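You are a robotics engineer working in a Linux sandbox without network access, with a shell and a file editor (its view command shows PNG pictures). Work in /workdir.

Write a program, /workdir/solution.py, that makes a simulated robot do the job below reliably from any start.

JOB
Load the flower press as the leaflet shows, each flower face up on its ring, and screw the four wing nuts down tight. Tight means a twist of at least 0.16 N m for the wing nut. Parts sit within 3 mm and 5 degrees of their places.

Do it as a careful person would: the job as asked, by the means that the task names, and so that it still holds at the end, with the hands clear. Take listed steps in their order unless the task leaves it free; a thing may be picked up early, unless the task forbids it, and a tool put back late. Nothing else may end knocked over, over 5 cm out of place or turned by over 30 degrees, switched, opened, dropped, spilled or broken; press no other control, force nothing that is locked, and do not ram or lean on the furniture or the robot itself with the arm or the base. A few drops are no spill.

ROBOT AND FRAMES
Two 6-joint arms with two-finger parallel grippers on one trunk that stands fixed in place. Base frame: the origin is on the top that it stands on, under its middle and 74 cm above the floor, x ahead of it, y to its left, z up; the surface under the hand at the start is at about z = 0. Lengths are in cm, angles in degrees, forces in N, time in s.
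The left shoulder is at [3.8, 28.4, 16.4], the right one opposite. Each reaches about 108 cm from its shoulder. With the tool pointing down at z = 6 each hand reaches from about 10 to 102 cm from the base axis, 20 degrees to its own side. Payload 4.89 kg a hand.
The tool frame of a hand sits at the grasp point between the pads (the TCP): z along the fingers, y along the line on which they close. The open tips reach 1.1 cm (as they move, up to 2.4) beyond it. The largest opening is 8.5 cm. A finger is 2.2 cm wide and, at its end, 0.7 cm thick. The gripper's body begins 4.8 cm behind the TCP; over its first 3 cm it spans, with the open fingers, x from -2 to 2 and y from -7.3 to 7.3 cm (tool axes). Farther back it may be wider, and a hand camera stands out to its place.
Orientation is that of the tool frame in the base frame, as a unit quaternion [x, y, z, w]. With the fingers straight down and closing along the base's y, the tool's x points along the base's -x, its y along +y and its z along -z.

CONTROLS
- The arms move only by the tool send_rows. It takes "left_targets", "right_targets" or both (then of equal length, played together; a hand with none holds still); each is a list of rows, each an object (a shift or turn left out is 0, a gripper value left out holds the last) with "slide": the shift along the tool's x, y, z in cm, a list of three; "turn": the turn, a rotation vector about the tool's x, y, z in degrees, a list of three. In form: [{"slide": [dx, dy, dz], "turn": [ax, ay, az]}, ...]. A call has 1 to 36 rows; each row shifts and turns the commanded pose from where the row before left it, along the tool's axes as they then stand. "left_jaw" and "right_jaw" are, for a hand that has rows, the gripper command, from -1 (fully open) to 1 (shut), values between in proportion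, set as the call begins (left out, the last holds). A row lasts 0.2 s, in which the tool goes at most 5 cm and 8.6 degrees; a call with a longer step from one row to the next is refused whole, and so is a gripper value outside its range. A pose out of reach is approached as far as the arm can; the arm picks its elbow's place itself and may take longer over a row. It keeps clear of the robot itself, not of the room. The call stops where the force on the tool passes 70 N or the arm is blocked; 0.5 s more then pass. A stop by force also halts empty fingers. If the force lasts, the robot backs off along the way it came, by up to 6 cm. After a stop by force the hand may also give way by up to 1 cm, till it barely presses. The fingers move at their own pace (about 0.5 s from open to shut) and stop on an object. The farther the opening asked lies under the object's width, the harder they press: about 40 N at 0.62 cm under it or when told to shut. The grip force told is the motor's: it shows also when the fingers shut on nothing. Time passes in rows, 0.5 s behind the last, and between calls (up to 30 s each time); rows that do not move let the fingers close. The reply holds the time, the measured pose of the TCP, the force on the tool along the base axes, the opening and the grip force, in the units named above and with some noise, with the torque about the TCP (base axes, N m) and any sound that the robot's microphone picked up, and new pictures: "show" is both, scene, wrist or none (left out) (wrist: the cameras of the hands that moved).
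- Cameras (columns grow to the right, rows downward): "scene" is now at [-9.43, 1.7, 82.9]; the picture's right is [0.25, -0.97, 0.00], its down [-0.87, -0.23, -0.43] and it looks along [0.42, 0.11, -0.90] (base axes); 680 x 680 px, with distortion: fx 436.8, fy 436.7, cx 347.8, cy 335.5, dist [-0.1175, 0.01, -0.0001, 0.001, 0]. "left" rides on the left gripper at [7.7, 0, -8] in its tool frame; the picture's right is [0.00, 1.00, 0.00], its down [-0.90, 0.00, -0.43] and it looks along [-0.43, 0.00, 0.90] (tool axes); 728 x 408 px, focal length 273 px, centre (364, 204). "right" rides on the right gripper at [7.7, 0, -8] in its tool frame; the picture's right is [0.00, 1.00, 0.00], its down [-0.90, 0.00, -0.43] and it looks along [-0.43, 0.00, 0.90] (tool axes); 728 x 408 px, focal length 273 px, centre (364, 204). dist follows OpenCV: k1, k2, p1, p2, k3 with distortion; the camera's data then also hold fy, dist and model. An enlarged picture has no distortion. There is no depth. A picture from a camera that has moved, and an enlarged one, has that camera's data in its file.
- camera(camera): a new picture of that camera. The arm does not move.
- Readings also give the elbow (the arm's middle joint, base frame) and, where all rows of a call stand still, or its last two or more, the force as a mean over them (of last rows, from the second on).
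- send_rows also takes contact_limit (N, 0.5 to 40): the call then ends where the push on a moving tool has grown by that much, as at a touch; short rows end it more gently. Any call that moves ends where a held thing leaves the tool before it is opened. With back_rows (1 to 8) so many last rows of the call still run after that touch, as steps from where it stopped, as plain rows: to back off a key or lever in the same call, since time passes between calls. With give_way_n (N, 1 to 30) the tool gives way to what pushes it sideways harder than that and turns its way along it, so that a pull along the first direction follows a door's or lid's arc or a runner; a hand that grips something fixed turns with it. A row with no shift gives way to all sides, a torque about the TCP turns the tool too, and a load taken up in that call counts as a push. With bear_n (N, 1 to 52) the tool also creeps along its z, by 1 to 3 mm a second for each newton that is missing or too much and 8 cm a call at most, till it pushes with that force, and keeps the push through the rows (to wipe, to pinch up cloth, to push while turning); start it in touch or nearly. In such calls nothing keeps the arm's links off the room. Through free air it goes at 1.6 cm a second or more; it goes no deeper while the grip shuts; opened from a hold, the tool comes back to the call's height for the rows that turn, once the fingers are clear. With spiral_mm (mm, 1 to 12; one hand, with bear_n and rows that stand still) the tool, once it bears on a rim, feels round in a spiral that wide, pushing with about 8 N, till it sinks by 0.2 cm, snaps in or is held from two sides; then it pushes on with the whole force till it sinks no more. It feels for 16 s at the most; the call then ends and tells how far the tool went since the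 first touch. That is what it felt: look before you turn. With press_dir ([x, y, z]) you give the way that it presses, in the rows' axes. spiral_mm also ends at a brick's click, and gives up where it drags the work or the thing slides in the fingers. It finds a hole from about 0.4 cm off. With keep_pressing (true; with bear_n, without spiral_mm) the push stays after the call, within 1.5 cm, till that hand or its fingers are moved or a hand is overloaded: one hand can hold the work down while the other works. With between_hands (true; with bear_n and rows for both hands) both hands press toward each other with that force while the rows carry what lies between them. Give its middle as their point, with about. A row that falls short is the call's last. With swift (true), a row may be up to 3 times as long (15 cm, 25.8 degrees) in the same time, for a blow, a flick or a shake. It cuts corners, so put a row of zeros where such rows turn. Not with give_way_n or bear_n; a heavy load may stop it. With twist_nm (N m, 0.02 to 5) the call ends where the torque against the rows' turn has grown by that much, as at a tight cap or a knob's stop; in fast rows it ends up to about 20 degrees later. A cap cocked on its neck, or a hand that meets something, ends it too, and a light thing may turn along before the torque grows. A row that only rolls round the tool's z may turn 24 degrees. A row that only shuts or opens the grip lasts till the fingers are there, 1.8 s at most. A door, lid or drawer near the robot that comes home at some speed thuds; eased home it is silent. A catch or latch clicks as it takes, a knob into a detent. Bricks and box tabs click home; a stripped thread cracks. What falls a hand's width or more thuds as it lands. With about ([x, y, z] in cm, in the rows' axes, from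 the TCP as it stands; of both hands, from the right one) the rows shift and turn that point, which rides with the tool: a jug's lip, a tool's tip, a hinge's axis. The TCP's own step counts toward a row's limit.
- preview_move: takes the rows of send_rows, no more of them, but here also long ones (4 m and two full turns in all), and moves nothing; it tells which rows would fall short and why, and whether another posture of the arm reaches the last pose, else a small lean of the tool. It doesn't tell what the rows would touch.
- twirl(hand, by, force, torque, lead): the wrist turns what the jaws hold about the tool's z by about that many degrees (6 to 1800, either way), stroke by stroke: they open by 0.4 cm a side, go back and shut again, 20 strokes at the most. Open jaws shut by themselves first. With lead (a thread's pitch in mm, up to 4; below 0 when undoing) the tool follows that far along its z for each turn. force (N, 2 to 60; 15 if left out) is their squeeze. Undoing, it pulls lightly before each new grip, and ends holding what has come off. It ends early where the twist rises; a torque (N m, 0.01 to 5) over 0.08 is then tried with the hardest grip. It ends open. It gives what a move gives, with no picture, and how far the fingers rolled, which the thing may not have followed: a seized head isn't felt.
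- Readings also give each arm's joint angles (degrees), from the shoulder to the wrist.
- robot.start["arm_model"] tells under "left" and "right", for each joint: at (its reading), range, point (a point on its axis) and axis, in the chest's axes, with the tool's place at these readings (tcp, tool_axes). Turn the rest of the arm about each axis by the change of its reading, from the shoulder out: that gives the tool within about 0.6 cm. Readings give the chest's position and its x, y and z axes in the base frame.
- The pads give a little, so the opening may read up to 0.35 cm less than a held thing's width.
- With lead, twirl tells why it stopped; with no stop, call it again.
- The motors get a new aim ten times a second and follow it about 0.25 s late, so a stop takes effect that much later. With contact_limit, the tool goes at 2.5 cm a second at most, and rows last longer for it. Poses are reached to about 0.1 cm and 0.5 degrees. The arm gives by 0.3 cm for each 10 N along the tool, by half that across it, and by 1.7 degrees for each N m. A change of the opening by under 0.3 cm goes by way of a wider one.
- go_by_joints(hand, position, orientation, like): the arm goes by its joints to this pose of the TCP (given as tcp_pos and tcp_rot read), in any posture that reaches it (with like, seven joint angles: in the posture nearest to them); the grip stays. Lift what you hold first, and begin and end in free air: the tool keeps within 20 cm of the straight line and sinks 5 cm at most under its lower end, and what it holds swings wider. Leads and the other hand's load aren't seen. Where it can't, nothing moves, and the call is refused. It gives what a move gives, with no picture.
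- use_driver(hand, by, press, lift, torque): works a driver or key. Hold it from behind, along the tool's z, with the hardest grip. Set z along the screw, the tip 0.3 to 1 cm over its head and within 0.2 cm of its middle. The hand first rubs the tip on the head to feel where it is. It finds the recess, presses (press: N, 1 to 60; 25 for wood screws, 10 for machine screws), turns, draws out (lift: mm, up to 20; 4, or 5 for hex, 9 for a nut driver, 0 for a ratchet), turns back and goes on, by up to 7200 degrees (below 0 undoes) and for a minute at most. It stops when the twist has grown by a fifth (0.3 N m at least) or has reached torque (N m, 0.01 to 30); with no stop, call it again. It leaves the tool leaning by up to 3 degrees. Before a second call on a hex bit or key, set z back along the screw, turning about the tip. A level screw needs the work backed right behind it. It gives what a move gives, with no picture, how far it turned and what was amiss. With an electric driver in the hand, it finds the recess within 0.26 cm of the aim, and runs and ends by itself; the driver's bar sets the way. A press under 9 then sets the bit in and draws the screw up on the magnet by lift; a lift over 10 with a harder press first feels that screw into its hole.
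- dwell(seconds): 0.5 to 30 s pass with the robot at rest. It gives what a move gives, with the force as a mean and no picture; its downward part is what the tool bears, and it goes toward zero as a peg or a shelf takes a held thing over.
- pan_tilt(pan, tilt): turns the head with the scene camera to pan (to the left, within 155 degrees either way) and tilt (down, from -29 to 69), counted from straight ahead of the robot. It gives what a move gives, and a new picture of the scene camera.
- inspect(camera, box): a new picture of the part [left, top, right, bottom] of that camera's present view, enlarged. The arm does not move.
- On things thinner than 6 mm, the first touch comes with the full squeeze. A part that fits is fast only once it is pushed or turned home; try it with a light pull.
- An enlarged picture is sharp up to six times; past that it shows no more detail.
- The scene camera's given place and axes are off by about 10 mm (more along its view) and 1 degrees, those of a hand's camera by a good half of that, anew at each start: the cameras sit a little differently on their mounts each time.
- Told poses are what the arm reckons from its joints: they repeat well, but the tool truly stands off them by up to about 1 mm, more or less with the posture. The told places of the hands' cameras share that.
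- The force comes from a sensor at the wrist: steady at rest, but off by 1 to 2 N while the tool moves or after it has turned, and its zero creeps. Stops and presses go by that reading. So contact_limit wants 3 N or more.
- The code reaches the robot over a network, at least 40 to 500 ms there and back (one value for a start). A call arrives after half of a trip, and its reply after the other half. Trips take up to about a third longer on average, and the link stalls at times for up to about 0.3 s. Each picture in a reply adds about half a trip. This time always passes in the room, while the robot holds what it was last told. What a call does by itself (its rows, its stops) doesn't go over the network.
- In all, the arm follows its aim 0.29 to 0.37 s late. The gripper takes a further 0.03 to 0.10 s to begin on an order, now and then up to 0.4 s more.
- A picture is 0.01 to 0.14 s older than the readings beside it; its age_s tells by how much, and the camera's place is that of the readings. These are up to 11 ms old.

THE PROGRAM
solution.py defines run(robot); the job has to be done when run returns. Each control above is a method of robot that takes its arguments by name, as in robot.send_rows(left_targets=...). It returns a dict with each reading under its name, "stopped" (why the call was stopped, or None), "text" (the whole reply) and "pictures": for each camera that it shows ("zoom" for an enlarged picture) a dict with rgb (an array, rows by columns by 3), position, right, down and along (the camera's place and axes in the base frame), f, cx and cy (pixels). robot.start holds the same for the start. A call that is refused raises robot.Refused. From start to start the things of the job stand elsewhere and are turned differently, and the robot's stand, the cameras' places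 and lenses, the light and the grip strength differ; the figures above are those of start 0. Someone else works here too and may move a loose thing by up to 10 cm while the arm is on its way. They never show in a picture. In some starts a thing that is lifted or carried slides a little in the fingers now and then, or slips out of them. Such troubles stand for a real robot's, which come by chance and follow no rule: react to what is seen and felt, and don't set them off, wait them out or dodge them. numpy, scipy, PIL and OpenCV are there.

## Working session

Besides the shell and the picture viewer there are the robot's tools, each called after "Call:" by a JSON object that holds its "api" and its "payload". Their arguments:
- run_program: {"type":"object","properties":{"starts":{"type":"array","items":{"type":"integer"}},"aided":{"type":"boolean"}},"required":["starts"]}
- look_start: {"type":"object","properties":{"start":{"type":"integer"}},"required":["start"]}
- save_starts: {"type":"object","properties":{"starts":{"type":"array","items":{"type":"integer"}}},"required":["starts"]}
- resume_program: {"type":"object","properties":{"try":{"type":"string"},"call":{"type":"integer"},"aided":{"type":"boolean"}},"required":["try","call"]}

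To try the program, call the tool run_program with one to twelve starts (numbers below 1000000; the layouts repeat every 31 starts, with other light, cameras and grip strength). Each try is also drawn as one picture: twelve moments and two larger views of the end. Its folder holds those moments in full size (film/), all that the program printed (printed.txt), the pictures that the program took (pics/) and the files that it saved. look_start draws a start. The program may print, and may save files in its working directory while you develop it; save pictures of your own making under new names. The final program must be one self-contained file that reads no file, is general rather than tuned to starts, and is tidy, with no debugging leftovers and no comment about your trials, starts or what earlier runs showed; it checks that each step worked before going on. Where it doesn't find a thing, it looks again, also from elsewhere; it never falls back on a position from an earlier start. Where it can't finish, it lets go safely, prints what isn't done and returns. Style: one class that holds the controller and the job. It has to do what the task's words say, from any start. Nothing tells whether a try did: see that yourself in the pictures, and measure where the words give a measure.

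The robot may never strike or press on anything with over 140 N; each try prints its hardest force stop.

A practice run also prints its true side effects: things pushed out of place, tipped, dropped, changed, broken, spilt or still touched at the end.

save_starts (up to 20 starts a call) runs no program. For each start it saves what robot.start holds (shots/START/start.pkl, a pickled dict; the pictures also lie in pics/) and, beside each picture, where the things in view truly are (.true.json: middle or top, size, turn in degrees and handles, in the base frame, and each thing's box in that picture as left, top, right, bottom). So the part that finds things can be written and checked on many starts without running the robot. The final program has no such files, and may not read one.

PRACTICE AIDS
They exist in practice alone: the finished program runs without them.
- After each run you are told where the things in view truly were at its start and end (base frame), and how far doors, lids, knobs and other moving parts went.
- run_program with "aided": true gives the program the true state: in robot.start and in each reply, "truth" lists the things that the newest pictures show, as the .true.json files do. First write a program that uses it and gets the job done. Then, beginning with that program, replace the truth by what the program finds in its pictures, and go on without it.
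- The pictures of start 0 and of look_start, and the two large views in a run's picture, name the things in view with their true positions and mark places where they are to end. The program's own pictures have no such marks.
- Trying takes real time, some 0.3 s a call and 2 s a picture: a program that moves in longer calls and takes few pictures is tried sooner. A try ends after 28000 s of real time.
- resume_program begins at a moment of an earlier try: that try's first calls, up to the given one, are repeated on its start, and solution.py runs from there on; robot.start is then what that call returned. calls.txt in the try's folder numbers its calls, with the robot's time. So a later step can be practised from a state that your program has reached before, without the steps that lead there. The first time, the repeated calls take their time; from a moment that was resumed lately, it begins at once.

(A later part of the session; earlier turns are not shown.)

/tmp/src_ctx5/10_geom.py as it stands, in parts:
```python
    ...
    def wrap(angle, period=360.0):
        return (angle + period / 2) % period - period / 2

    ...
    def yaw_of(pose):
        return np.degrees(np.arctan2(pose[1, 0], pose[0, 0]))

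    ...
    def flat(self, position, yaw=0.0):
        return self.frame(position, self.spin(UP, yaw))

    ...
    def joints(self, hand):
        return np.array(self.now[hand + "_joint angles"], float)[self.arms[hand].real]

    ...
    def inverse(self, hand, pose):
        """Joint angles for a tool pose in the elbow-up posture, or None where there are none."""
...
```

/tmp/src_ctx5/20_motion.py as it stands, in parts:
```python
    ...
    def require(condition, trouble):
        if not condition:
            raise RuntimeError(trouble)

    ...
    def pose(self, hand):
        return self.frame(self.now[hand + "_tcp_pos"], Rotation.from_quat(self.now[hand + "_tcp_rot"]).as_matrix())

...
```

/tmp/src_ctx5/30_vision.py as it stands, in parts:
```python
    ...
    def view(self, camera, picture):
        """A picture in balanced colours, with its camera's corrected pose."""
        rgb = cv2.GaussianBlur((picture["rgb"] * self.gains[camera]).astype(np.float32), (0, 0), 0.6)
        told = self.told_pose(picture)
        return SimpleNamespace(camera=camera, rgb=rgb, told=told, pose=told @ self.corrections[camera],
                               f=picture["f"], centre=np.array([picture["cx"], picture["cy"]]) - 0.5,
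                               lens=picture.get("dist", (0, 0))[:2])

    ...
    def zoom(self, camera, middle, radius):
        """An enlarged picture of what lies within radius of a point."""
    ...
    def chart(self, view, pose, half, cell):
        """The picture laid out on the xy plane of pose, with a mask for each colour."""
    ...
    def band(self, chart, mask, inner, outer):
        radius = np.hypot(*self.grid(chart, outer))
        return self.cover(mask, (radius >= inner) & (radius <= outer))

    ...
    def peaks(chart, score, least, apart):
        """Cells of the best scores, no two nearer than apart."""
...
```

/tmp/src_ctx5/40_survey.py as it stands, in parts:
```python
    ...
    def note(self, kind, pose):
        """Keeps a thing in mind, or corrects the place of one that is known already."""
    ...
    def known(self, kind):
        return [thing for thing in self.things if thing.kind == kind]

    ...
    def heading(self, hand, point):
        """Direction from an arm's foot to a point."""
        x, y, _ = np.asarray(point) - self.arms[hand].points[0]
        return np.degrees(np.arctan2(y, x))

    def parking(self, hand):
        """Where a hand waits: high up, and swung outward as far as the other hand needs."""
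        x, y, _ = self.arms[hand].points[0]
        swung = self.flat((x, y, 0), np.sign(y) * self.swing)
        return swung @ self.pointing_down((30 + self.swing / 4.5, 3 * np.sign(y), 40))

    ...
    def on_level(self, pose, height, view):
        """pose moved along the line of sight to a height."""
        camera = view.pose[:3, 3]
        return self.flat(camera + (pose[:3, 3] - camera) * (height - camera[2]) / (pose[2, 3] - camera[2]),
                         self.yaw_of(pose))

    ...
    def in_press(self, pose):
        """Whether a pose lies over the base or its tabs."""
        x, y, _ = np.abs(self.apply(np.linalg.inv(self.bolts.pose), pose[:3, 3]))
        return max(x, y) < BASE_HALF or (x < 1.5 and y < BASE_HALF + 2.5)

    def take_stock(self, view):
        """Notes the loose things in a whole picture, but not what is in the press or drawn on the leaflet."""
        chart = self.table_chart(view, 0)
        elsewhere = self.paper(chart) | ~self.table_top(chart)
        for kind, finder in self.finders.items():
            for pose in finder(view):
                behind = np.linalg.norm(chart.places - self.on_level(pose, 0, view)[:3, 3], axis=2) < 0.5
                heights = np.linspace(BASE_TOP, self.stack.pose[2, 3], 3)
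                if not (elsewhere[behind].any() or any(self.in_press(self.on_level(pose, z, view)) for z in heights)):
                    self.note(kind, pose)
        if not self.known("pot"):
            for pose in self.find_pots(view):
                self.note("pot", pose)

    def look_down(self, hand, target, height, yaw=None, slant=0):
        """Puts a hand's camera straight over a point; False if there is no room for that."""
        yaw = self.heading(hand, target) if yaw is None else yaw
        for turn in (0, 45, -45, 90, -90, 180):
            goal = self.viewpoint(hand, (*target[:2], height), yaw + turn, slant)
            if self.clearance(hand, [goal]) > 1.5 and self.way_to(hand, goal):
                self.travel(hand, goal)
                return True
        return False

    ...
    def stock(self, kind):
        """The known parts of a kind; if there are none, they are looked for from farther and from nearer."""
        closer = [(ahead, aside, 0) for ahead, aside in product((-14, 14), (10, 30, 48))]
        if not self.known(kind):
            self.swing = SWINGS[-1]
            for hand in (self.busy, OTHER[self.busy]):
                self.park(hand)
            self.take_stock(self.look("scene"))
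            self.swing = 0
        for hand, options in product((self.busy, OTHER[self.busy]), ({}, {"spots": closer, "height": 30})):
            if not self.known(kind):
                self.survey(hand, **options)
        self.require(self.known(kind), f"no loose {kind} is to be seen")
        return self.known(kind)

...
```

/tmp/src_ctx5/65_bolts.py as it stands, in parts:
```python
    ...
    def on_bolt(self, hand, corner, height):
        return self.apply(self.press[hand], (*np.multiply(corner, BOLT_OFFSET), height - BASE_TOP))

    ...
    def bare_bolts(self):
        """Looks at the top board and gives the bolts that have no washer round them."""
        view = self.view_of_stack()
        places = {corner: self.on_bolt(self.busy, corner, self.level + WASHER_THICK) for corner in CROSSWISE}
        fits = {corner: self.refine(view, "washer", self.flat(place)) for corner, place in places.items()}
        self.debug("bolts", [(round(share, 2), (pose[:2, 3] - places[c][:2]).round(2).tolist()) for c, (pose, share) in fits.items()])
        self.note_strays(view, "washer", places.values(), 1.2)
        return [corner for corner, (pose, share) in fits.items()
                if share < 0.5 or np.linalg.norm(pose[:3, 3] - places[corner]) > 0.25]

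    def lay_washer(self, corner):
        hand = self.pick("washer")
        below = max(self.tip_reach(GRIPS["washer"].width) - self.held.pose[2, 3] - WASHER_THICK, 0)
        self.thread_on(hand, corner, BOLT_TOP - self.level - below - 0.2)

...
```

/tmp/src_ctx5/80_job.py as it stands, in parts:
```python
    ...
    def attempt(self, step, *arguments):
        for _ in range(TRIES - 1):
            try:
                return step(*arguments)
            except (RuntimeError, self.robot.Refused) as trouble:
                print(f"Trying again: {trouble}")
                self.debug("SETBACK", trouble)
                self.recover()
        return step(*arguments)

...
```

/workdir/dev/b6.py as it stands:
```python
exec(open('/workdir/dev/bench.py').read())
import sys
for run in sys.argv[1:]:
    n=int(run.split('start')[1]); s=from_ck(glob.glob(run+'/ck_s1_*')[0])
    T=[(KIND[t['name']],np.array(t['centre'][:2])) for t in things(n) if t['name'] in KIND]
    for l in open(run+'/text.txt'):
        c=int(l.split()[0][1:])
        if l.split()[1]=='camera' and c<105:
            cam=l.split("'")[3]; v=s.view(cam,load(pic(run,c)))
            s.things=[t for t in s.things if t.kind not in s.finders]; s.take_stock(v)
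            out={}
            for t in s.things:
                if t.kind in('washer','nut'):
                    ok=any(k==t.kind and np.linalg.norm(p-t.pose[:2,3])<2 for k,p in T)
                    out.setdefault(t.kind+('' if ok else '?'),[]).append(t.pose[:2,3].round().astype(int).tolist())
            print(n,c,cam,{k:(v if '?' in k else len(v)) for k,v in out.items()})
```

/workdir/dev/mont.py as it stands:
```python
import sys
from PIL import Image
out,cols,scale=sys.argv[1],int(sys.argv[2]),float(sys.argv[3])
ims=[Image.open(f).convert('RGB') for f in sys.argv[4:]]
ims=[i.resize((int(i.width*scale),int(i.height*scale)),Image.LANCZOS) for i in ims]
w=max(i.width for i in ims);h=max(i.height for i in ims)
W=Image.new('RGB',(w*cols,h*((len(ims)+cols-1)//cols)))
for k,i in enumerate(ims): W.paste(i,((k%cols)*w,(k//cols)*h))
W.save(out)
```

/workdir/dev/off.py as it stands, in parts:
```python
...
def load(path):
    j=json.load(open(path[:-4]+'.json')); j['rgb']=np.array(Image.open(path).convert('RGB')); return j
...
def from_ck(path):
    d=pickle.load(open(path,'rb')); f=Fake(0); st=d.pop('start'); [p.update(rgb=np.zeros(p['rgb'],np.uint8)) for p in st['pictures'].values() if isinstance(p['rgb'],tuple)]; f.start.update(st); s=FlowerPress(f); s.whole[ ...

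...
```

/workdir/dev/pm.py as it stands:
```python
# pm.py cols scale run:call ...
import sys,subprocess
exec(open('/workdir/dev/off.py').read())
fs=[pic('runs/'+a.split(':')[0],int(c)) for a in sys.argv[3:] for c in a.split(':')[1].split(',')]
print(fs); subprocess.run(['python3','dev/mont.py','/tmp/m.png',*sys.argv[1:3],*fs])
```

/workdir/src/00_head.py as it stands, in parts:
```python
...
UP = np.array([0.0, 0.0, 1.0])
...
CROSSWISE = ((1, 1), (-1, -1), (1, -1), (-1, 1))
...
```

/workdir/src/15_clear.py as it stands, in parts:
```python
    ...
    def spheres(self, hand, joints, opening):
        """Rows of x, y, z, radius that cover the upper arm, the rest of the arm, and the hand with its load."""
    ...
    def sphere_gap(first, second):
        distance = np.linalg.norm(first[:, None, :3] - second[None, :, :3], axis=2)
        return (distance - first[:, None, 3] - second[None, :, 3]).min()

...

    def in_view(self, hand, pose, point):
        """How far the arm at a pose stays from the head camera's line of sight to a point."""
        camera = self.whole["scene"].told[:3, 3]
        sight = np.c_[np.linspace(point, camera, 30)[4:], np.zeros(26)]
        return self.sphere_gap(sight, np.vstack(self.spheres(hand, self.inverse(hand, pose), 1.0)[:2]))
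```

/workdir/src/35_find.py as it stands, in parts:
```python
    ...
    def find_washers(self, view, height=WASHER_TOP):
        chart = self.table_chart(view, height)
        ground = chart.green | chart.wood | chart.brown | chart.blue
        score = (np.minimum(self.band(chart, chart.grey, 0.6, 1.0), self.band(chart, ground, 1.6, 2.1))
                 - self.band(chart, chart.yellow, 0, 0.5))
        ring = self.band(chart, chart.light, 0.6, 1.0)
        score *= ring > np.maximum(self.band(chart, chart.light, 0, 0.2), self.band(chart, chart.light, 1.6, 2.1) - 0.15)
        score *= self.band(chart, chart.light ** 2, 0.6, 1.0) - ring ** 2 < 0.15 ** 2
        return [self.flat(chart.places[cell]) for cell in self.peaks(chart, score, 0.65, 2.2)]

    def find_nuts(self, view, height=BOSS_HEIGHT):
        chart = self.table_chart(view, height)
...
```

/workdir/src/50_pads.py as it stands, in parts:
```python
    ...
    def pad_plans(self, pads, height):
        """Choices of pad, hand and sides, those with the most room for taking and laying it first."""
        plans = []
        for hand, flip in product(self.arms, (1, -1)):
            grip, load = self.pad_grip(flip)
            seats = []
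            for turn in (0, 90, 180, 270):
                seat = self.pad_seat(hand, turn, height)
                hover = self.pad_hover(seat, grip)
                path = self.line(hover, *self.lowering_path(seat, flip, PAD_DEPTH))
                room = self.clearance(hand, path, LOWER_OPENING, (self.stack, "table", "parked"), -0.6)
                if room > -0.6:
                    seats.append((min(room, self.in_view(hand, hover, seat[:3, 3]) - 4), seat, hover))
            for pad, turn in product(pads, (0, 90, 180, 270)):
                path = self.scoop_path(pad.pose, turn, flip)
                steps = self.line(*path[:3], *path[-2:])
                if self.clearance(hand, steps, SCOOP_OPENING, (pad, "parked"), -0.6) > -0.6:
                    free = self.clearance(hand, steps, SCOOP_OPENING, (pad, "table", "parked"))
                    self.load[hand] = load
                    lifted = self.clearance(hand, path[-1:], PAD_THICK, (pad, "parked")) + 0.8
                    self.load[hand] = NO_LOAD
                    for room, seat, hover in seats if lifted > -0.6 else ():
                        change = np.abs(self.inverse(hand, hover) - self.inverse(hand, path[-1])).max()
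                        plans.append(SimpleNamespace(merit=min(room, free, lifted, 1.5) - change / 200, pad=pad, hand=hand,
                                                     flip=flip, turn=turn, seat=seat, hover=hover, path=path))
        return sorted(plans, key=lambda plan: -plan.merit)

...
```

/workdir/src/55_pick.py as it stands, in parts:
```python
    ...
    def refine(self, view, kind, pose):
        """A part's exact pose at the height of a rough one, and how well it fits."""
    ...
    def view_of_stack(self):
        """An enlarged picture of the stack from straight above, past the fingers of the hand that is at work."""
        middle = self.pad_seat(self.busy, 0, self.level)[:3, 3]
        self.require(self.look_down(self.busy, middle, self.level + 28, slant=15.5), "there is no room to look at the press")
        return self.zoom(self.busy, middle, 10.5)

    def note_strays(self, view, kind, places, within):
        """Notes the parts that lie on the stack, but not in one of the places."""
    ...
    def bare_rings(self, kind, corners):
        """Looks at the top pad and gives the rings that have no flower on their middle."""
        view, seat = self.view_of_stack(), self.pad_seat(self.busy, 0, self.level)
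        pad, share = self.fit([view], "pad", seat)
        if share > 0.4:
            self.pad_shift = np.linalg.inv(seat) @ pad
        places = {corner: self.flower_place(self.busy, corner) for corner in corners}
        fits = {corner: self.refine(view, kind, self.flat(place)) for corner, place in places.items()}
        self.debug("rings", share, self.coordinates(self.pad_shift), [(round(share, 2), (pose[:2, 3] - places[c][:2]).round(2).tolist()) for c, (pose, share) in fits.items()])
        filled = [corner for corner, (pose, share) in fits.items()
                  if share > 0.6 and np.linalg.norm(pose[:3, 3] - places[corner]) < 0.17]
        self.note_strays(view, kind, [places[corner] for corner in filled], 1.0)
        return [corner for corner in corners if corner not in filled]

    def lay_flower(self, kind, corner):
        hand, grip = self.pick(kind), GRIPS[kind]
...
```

```bash
cd /workdir; python3 - <<'P'
p='src/15_clear.py'; t=open(p).read()
a=t.index('    def in_view(self')
t=t[:a]+'''    def in_view(self, camera, point, hand, joints):
        """How far an arm, not counting its hand, stays from a camera's line of sight to a point."""
        sight = np.c_[np.linspace(point, camera[:3, 3], 30)[1:-6], np.zeros(23)]
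        return self.sphere_gap(sight, np.vstack(self.spheres(hand, joints, 1.0)[:2]))

'''
open(p,'w').write(t)
p='src/50_pads.py'; t=open(p).read()
t=t.replace('''                    seats.append((min(room, self.in_view(hand, hover, seat[:3, 3]) - 4), seat, hover))''','''                    sight = self.in_view(self.whole["scene"].told, seat[:3, 3] + 6 * UP, hand, self.inverse(hand, hover))
                    seats.append((min(room, sight - 4), seat, hover))''')
open(p,'w').write(t)
p='src/40_survey.py'; t=open(p).read()
t=t.replace('''        """Notes the loose things in a whole picture, but not what is in the press or drawn on the leaflet."""''','''        """Notes the loose things in a whole picture, but not what is in the press, on the leaflet or part of an arm."""''')
t=t.replace('''                if not (elsewhere[behind].any() or any(self.in_press(self.on_level(pose, z, view)) for z in heights)):
                    self.note(kind, pose)''','''                if not (elsewhere[behind].any() or any(self.in_press(self.on_level(pose, z, view)) for z in heights)
                        or any(self.in_view(view.pose, pose[:3, 3], hand, self.joints(hand)) < -0.5 for hand in self.arms)):
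                    self.note(kind, pose)''')
open(p,'w').write(t)
p='dev/b6.py'; t=open(p).read()
t=t.replace("            s.things=[","            for h in s.arms: put(s,h,v.told@np.linalg.inv(s.mounts[h]) if h==cam else s.parking(h))\n            s.things=[")
t=t.replace("append(t.pose[:2,3].round().astype(int).tolist())","append(t.pose[:2,3].round().astype(int).tolist()+[round(float(s.refine(v,t.kind,t.pose)[1]),2)])")
t=t.replace("(v if '?' in k else len(v)) for k,v in out.items()","(v if '?' in k else [x[2] for x in v]) for k,v in out.items() if 'wash' in k")
open(p,'w').write(t)
P
(python3 dev/b6.py runs/041_start[0-3] > /tmp/a.txt & python3 dev/b6.py runs/041_start[45] runs/045_* > /tmp/b.txt; wait); cat /tmp/a.txt /tmp/b.txt | grep -v "{}" | awk '{printf "%s%s", $0, (NR%2==0?"\n":" |")}'
```

```text
0 7 scene {'washer': [1.0, 1.0, 1.0, 1.0], 'washer?': [[22, 62, 0.38]]} |0 43 right {'washer': [1.0, 1.0, 1.0, 1.0]}
0 47 right {'washer': [1.0, 1.0, 0.89]} |0 51 right {'washer': [1.0, 1.0, 1.0, 1.0]}
0 89 left {'washer': [1.0, 1.0]} |0 93 left {'washer': [0.96, 1.0, 1.0, 1.0], 'washer?': [[11, 42, 0.0]]}
1 7 scene {'washer': [1.0, 1.0, 1.0, 1.0], 'washer?': [[19, 58, 0.36]]} |1 43 right {'washer': [0.99, 1.0, 1.0, 1.0]}
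1 47 right {'washer': [0.89]} |1 51 right {'washer': [1.0, 0.97, 0.97, 0.99]}
1 89 left {'washer': [1.0, 1.0, 1.0, 1.0]} |1 93 left {'washer': [0.79], 'washer?': [[11, 45, 0.0]]}
2 7 scene {'washer': [1.0, 1.0, 1.0, 1.0], 'washer?': [[22, 61, 0.39]]} |2 43 right {'washer': [1.0, 1.0, 1.0, 1.0]}
2 47 right {'washer': [1.0]} |2 51 right {'washer': [1.0, 1.0, 1.0, 0.99]}
2 89 left {'washer': [0.94, 1.0, 1.0, 1.0]} |2 93 left {'washer': [1.0, 0.99, 1.0], 'washer?': [[11, 44, 0.0]]}
3 7 scene {'washer': [0.99, 1.0, 0.97, 0.94]} |3 43 right {'washer': [1.0, 0.99, 0.97, 0.97]}
3 47 right {'washer': [1.0, 0.94], 'washer?': [[8, -47, 0.0], [3, -37, 0.0]]} |3 51 right {'washer': [0.97, 0.94, 0.92, 0.9]}
3 89 left {'washer': [0.99]} |4 7 scene {'washer': [1.0, 1.0, 1.0, 1.0], 'washer?': [[20, 60, 0.36]]}
4 43 right {'washer': [1.0, 1.0, 1.0, 1.0]} |4 47 right {'washer': [1.0]}
4 51 right {'washer': [1.0, 0.99, 0.94, 0.97]} |4 89 left {'washer': [1.0]}
4 93 left {'washer': [1.0, 1.0, 1.0], 'washer?': [[10, 47, 0.22], [11, 43, 0.0]]} |5 7 scene {'washer': [1.0, 1.0, 1.0, 1.0], 'washer?': [[20, 61, 0.35]]}
5 43 right {'washer': [1.0, 1.0, 1.0, 1.0]} |5 47 right {'washer': [0.65]}
5 51 right {'washer': [1.0, 1.0, 0.99, 1.0]} |5 89 left {'washer': [1.0, 1.0, 1.0]}
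5 93 left {'washer': [1.0, 1.0, 1.0, 1.0]} |0 7 scene {'washer': [1.0, 1.0, 1.0, 1.0], 'washer?': [[22, 62, 0.44]]}
0 43 right {'washer': [1.0, 1.0, 1.0, 1.0]} |0 47 right {'washer': [1.0, 1.0, 1.0]}
0 51 right {'washer': [1.0, 1.0, 1.0, 1.0]} |0 89 left {'washer': [1.0, 1.0]}
0 93 left {'washer': [1.0, 1.0, 1.0, 1.0], 'washer?': [[11, 42, 0.0]]} |14 7 scene {'washer': [1.0, 1.0, 1.0, 1.0], 'washer?': [[19, 58, 0.31]]}
14 43 right {'washer': [1.0, 1.0, 1.0, 1.0]} |14 47 right {'washer': [1.0, 1.0]}
14 51 right {'washer': [1.0, 1.0, 1.0, 1.0]} |14 89 left {'washer': [1.0, 1.0, 1.0, 0.97]}
14 93 left {'washer': [1.0, 1.0, 0.99, 1.0], 'washer?': [[11, 47, 0.21]]} |3 7 scene {'washer': [0.99, 1.0, 0.97, 0.97]}
3 43 right {'washer': [1.0, 0.97, 1.0, 0.97]} |3 47 right {'washer': [1.0, 0.99], 'washer?': [[10, -46, 0.0], [3, -36, 0.0]]}
3 51 right {'washer': [0.94, 0.9, 0.94, 0.97]} |3 89 left {'washer': [1.0]}
```

```bash
cd /workdir; cp /tmp/src_ctx5/40_survey.py src/40_survey.py; python3 - <<'P'
p='src/15_clear.py'; t=open(p).read()
a=t.index('    def in_view(self')
t=t[:a]+'''    def in_view(self, hand, pose, point):
        """How far the arm at a pose stays from the head camera's line of sight to a point."""
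        camera = self.whole["scene"].told[:3, 3]
        sight = np.c_[np.linspace(point, camera, 30)[4:], np.zeros(26)]
        return self.sphere_gap(sight, np.vstack(self.spheres(hand, self.inverse(hand, pose), 1.0)[:2]))

'''
open(p,'w').write(t)
p='src/50_pads.py'; t=open(p).read()
t=t.replace('''                    sight = self.in_view(self.whole["scene"].told, seat[:3, 3] + 6 * UP, hand, self.inverse(hand, hover))
                    seats.append((min(room, sight - 4), seat, hover))''','''                    seats.append((min(room, self.in_view(hand, hover, seat[:3, 3]) - 4), seat, hover))''')
open(p,'w').write(t)
p='src/35_find.py'; t=open(p).read()
t=t.replace('''        score *= ring > np.maximum(self.band(chart, chart.light, 0, 0.2), self.band(chart, chart.light, 1.6, 2.1) - 0.15)
        score *= self.band(chart, chart.light ** 2, 0.6, 1.0) - ring ** 2 < 0.15 ** 2
        return [self.flat(chart.places[cell]) for cell in self.peaks(chart, score, 0.65, 2.2)]
''','''        score *= self.band(chart, chart.light ** 2, 0.6, 1.0) - ring ** 2 < 0.15 ** 2
        fits = [self.refine(view, "washer", self.flat(chart.places[cell])) for cell in self.peaks(chart, score, 0.65, 2.2)]
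        return [pose for pose, share in fits if share > 0.6]
''')
open(p,'w').write(t)
P
(python3 dev/b6.py runs/041_start[0-3] > /tmp/a.txt & python3 dev/b6.py runs/041_start[45] runs/045_* > /tmp/b.txt; wait); cat /tmp/a.txt /tmp/b.txt | grep -c "washer"; cat /tmp/a.txt /tmp/b.txt | grep "?"; ls runs/045_start3/*.pkl; dev/mk.sh dev/res.py runs/045_start3/ck_s7_*.pkl
```

```text
52
runs/045_start3/ck_s1_100.pkl
runs/045_start3/ck_s2_120.pkl
runs/045_start3/ck_s3_335.pkl
runs/045_start3/ck_s4_357.pkl
runs/045_start3/ck_s5_390.pkl
runs/045_start3/ck_s6_413.pkl
runs/045_start3/ck_s7_434.pkl
```

Call:
{"api": "resume_program", "payload": {"try": "045_start3", "call": 434}}

```text
start 3: the program ran to its end; ended at 1818 s after 685 calls; force stops 0; side effects: none; picture: runs/046_start3/film.png
truly, at the start (base frame, cm): blotter pad middle [19.7, 20.2, 2.9], turned -107.0 degrees; blotter pad middle [23.6, 46.1, 2.9], turned -57.0 degrees; blotter pad middle [46.6, 33.3, 2.9], turned -107.0 degrees; daisy head middle [45.2, 15.1, 2.3], turned -90.0 degrees; daisy head middle [45.2, 7.9, 2.3], turned -90.0 degrees; daisy head middle [45.3, 0.7, 2.3], turned -90.0 degrees; daisy head middle [45.3, -6.5, 2.3], turned -90.0 degrees; gerbera head middle [45.4, -14.5, 2.3], turned -90.0 degrees; press top board middle [32.7, -14.3, 4.6], turned -87.0 degrees; washer middle [26.4, -30.3, 1.9], turned -90.0 degrees; washer middle [31.4, -30.4, 1.9], turned -90.0 degrees; washer middle [36.4, -30.4, 1.9], turned -90.0 degrees; washer middle [41.4, -30.4, 1.9], turned -90.0 degrees; wing nut middle [46.1, -21.2, 1.0], turned -21.0 degrees; wing nut middle [16.0, -9.0, 1.0], turned 30.0 degrees; wing nut middle [32.0, -42.5, 1.0], turned 82.0 degrees
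truly, at the end (base frame, cm): blotter pad middle [30.7, 3.0, 2.1], turned -90.0 degrees; blotter pad middle [30.3, 3.0, 3.3], turned 0.0 degrees; press top board middle [30.5, 2.9, 7.0], turned -90.0 degrees; washer middle [24.3, -3.2, 6.4], turned -156.0 degrees; washer middle [36.8, -3.2, 6.2], turned -37.0 degrees; washer middle [36.7, 9.2, 6.2], turned -30.0 degrees; washer middle [24.3, -3.2, 6.2], turned -23.0 degrees; wing nut middle [46.1, -21.2, 1.0], turned -21.0 degrees; wing nut middle [16.0, -9.0, 1.0], turned 30.0 degrees; wing nut middle [32.0, -42.5, 1.0], turned 82.0 degrees; wing nut middle [14.1, -19.9, 1.0], turned 173.0 degrees; rest block middle [23.6, 46.1, 1.3], turned -57.0 degrees; parts board middle [33.9, -33.2, 0.9], turned -90.0 degrees; rest block middle [46.6, 33.3, 1.3], turned -107.0 degrees; clay plant pot middle [63.0, 55.0, 7.0], turned -90.0 degrees
Trying again: no loose washer is to be seen
Trying again: no loose washer is to be seen
Trying again: no loose washer is to be seen
Trying again: no loose washer is to be seen
Trying again: no loose washer is to be seen
Stopped: no loose washer is to be seen. Not done: the washers, putting on the wing nuts, tightening wing nut 1, tightening wing nut 2, tightening wing nut 3, tightening wing nut 4.
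```

```bash
cd /workdir; sed 's/np.float64//g' runs/046_start3/log.txt | grep "bolts \[\|thread\|pick\|tip" | cut -c1-200 | head -24; ls runs/046_start3/pics | head -5; grep -c "" runs/046_start3/text.txt
```

```text
[654s #438] bolts [((0.19), [-0.64, 0.51]), ((0.15), [0.15, 0.22]), ((0.08), [-0.2, 0.3]), ((0.15), [0.34, -0.02])]
[660s #441] pick washer right [ 36.39 -30.7    2.  ] washer 358.21 0 2.766 0
[680s #457] tip 0.858 [0.02 0.02 0.  ]
[691s #465] threaded washer 1.048
[696s #471] bolts [((0.67), [-0.02, 0.01]), (0.0, [-0.05, -0.36]), ((0.12), [-0.16, 0.3]), ((0.12), [0.38, 0.09])]
[696s #472] pick washer right [ 41.35 -30.7    2.  ] washer 358.21 0 4.599 0
[717s #488] tip 0.863 [-0.02  0.    0.  ]
[729s #496] threaded washer 0.99
[734s #502] bolts [((0.72), [-0.01, -0.0]), ((0.56), [0.03, 0.05]), ((0.12), [-0.62, 0.06]), ((0.17), [0.24, -0.16])]
[734s #503] pick washer right [ 31.27 -30.54   2.  ] washer 358.21 0 2.411 0
[755s #519] tip 0.871 [0.   0.04 0.  ]
[766s #527] threaded washer 0.973
[772s #533] bolts [((0.71), [-0.03, 0.03]), ((0.47), [0.0, 0.08]), ((0.78), [0.04, 0.07]), ((0.15), [0.71, -0.19])]
[787s #538] pick washer left [ 26.67 -30.56   2.  ] washer 358.21 0 3.162 90
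[810s #554] tip 0.931 [-0.02  0.03  0.  ]
[821s #562] threaded washer 0.962
[826s #568] bolts [((0.78), [-0.06, 0.0]), ((0.82), [-0.07, -0.04]), ((0.83), [0.01, 0.03]), (0.0, [-0.2, 0.41])]
[987s #660] bolts [((0.76), [0.01, 0.0]), ((0.71), [-0.01, -0.04]), ((0.82), [0.09, 0.02]), ((0.1), [0.33, 0.06])]
[1152s #753] bolts [((0.78), [-0.03, -0.0]), ((0.72), [-0.03, -0.03]), ((0.85), [0.05, 0.03]), ((0.1), [0.32, 0.06])]
[1319s #846] bolts [((0.76), [-0.02, -0.01]), ((0.69), [-0.02, -0.04]), ((0.75), [0.06, 0.02]), ((0.1), [0.32, 0.05])]
[1488s #939] bolts [((0.75), [0.0, 0.01]), ((0.67), [-0.02, -0.03]), ((0.85), [0.08, 0.03]), (0.0, [0.29, 0.25])]
[1656s #1032] bolts [((0.75), [-0.02, 0.04]), ((0.69), [-0.04, -0.01]), ((0.82), [0.05, 0.06]), ((0.12), [0.32, 0.06])]
1006_scene.json
1006_scene.png
1014_right.json
1014_right.png
1018_right.json
685
```

```bash
cd /workdir; cat >> dev/off.py <<'P'
def pic(run,call):
    calls=[int(l.split()[0][1:]) for l in open(f'{run}/text.txt') if l.split()[1] in('inspect','camera','pan_tilt')]
    fs=sorted((f for f in glob.glob(f'{run}/pics/*.png') if '/000_' not in f),key=lambda f:int(f.split('/')[-1].split('_')[0]))
    fs=fs[len(fs)-len(calls):]
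    return fs[max(i for i,c in enumerate(calls) if c<=call)]
P
python3 dev/pm.py 2 1 046_start3:438,502,533,568
```

```text
['runs/046_start3/pics/484_zoom.png', 'runs/046_start3/pics/551_zoom.png', 'runs/046_start3/pics/583_zoom.png', 'runs/046_start3/pics/619_zoom.png']
```

View /tmp/m.png

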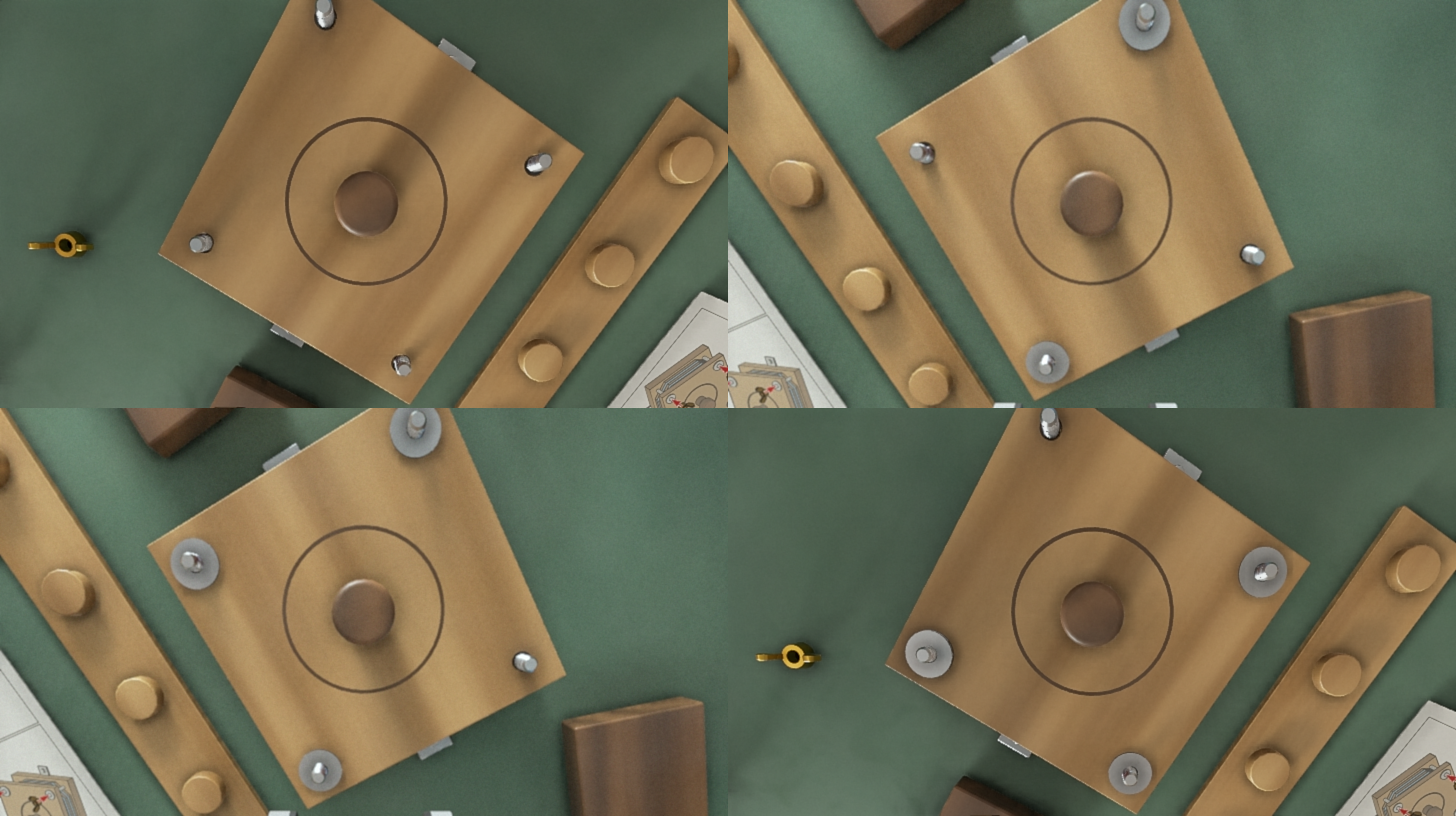

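```bash
cd /workdir; python3 - <<'P'
p='src/55_pick.py'; t=open(p).read()
t=t.replace('''        self.require(self.look_down(self.busy, middle, self.level + 28, slant=15.5), "there is no room to look at the press")
        return self.zoom(self.busy, middle, 10.5)''','''        yaw = self.heading(self.busy, middle)
        yaw += self.wrap(self.yaw_of(self.press[self.busy]) - yaw, 90)
        self.require(self.look_down(self.busy, middle, self.level + 30, yaw, 14.5), "there is no room to look at the press")
        return self.zoom(self.busy, middle, 12)''')
t=t.replace('''        self.note_strays(view, kind, [places[corner] for corner in filled], 1.0)
        return [corner for corner in corners if corner not in filled]''','''        self.note_strays(view, kind, [places[corner] for corner in filled], 1.0)
        strays = any(self.in_press(thing.pose) for thing in self.known(kind))
        return [corner for corner in corners if corner not in filled
                and (strays or self.chart(view, self.flat(places[corner]), 0.5, 0.05).blue.mean() > 0.5)]''')
open(p,'w').write(t)
p='src/65_bolts.py'; t=open(p).read()
a=t.index('        fits = {corner: self.refine(view, "washer"'); b=t.index('    def lay_washer')
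t=t[:a]+'''        charts = {corner: self.chart(view, self.flat(place), 0.9, 0.05) for corner, place in places.items()}
        self.debug("bolts", [(chart.wood | chart.brown | chart.yellow).mean().round(2) for chart in charts.values()])
        self.note_strays(view, "washer", places.values(), 1.2)
        return [corner for corner, chart in charts.items() if (chart.wood | chart.brown | chart.yellow).mean() > 0.35]

'''+t[b:]
open(p,'w').write(t)
p='src/40_survey.py'; t=open(p).read()
t=t.replace("for turn in (0, 45, -45, 90, -90, 180):","for turn in (0, 90, -90, 45, -45, 180):")
t=t.replace('''        self.require(self.known(kind), f"no loose {kind} is to be seen")
''','''        if not self.known(kind):
            raise LookupError(f"no loose {kind} is to be seen")
''')
open(p,'w').write(t)
p='src/80_job.py'; t=open(p).read()
t=t.replace('''        except (RuntimeError, self.robot.Refused) as trouble:
            print(f"Stopped''','''        except (RuntimeError, LookupError, self.robot.Refused) as trouble:
            print(f"Stopped''')
open(p,'w').write(t)
P
cat > dev/b5.py <<'P'
exec(open('/workdir/dev/bench.py').read())
run='runs/046_start3'
s=from_ck(glob.glob('runs/045_start3/ck_s7_*')[0])
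for c,h in ((438,'left'),(502,'right'),(533,'right'),(568,'left')):
    v=s.view(h,load(pic(run,c)))
    print([(lambda ch:(ch.wood|ch.brown|ch.yellow).mean().round(2).item())(s.chart(v,s.flat(s.on_bolt(h,k,s.level+.2)),0.9,0.05)) for k in CROSSWISE])
P
python3 dev/b5.py; dev/mk.sh dev/full.py
```

```text
[0.72, 0.72, 0.72, 0.56]
[0.01, 0.0, 0.72, 0.68]
[0.01, 0.0, 0.01, 0.68]
[0.01, 0.0, 0.01, 0.59]
```

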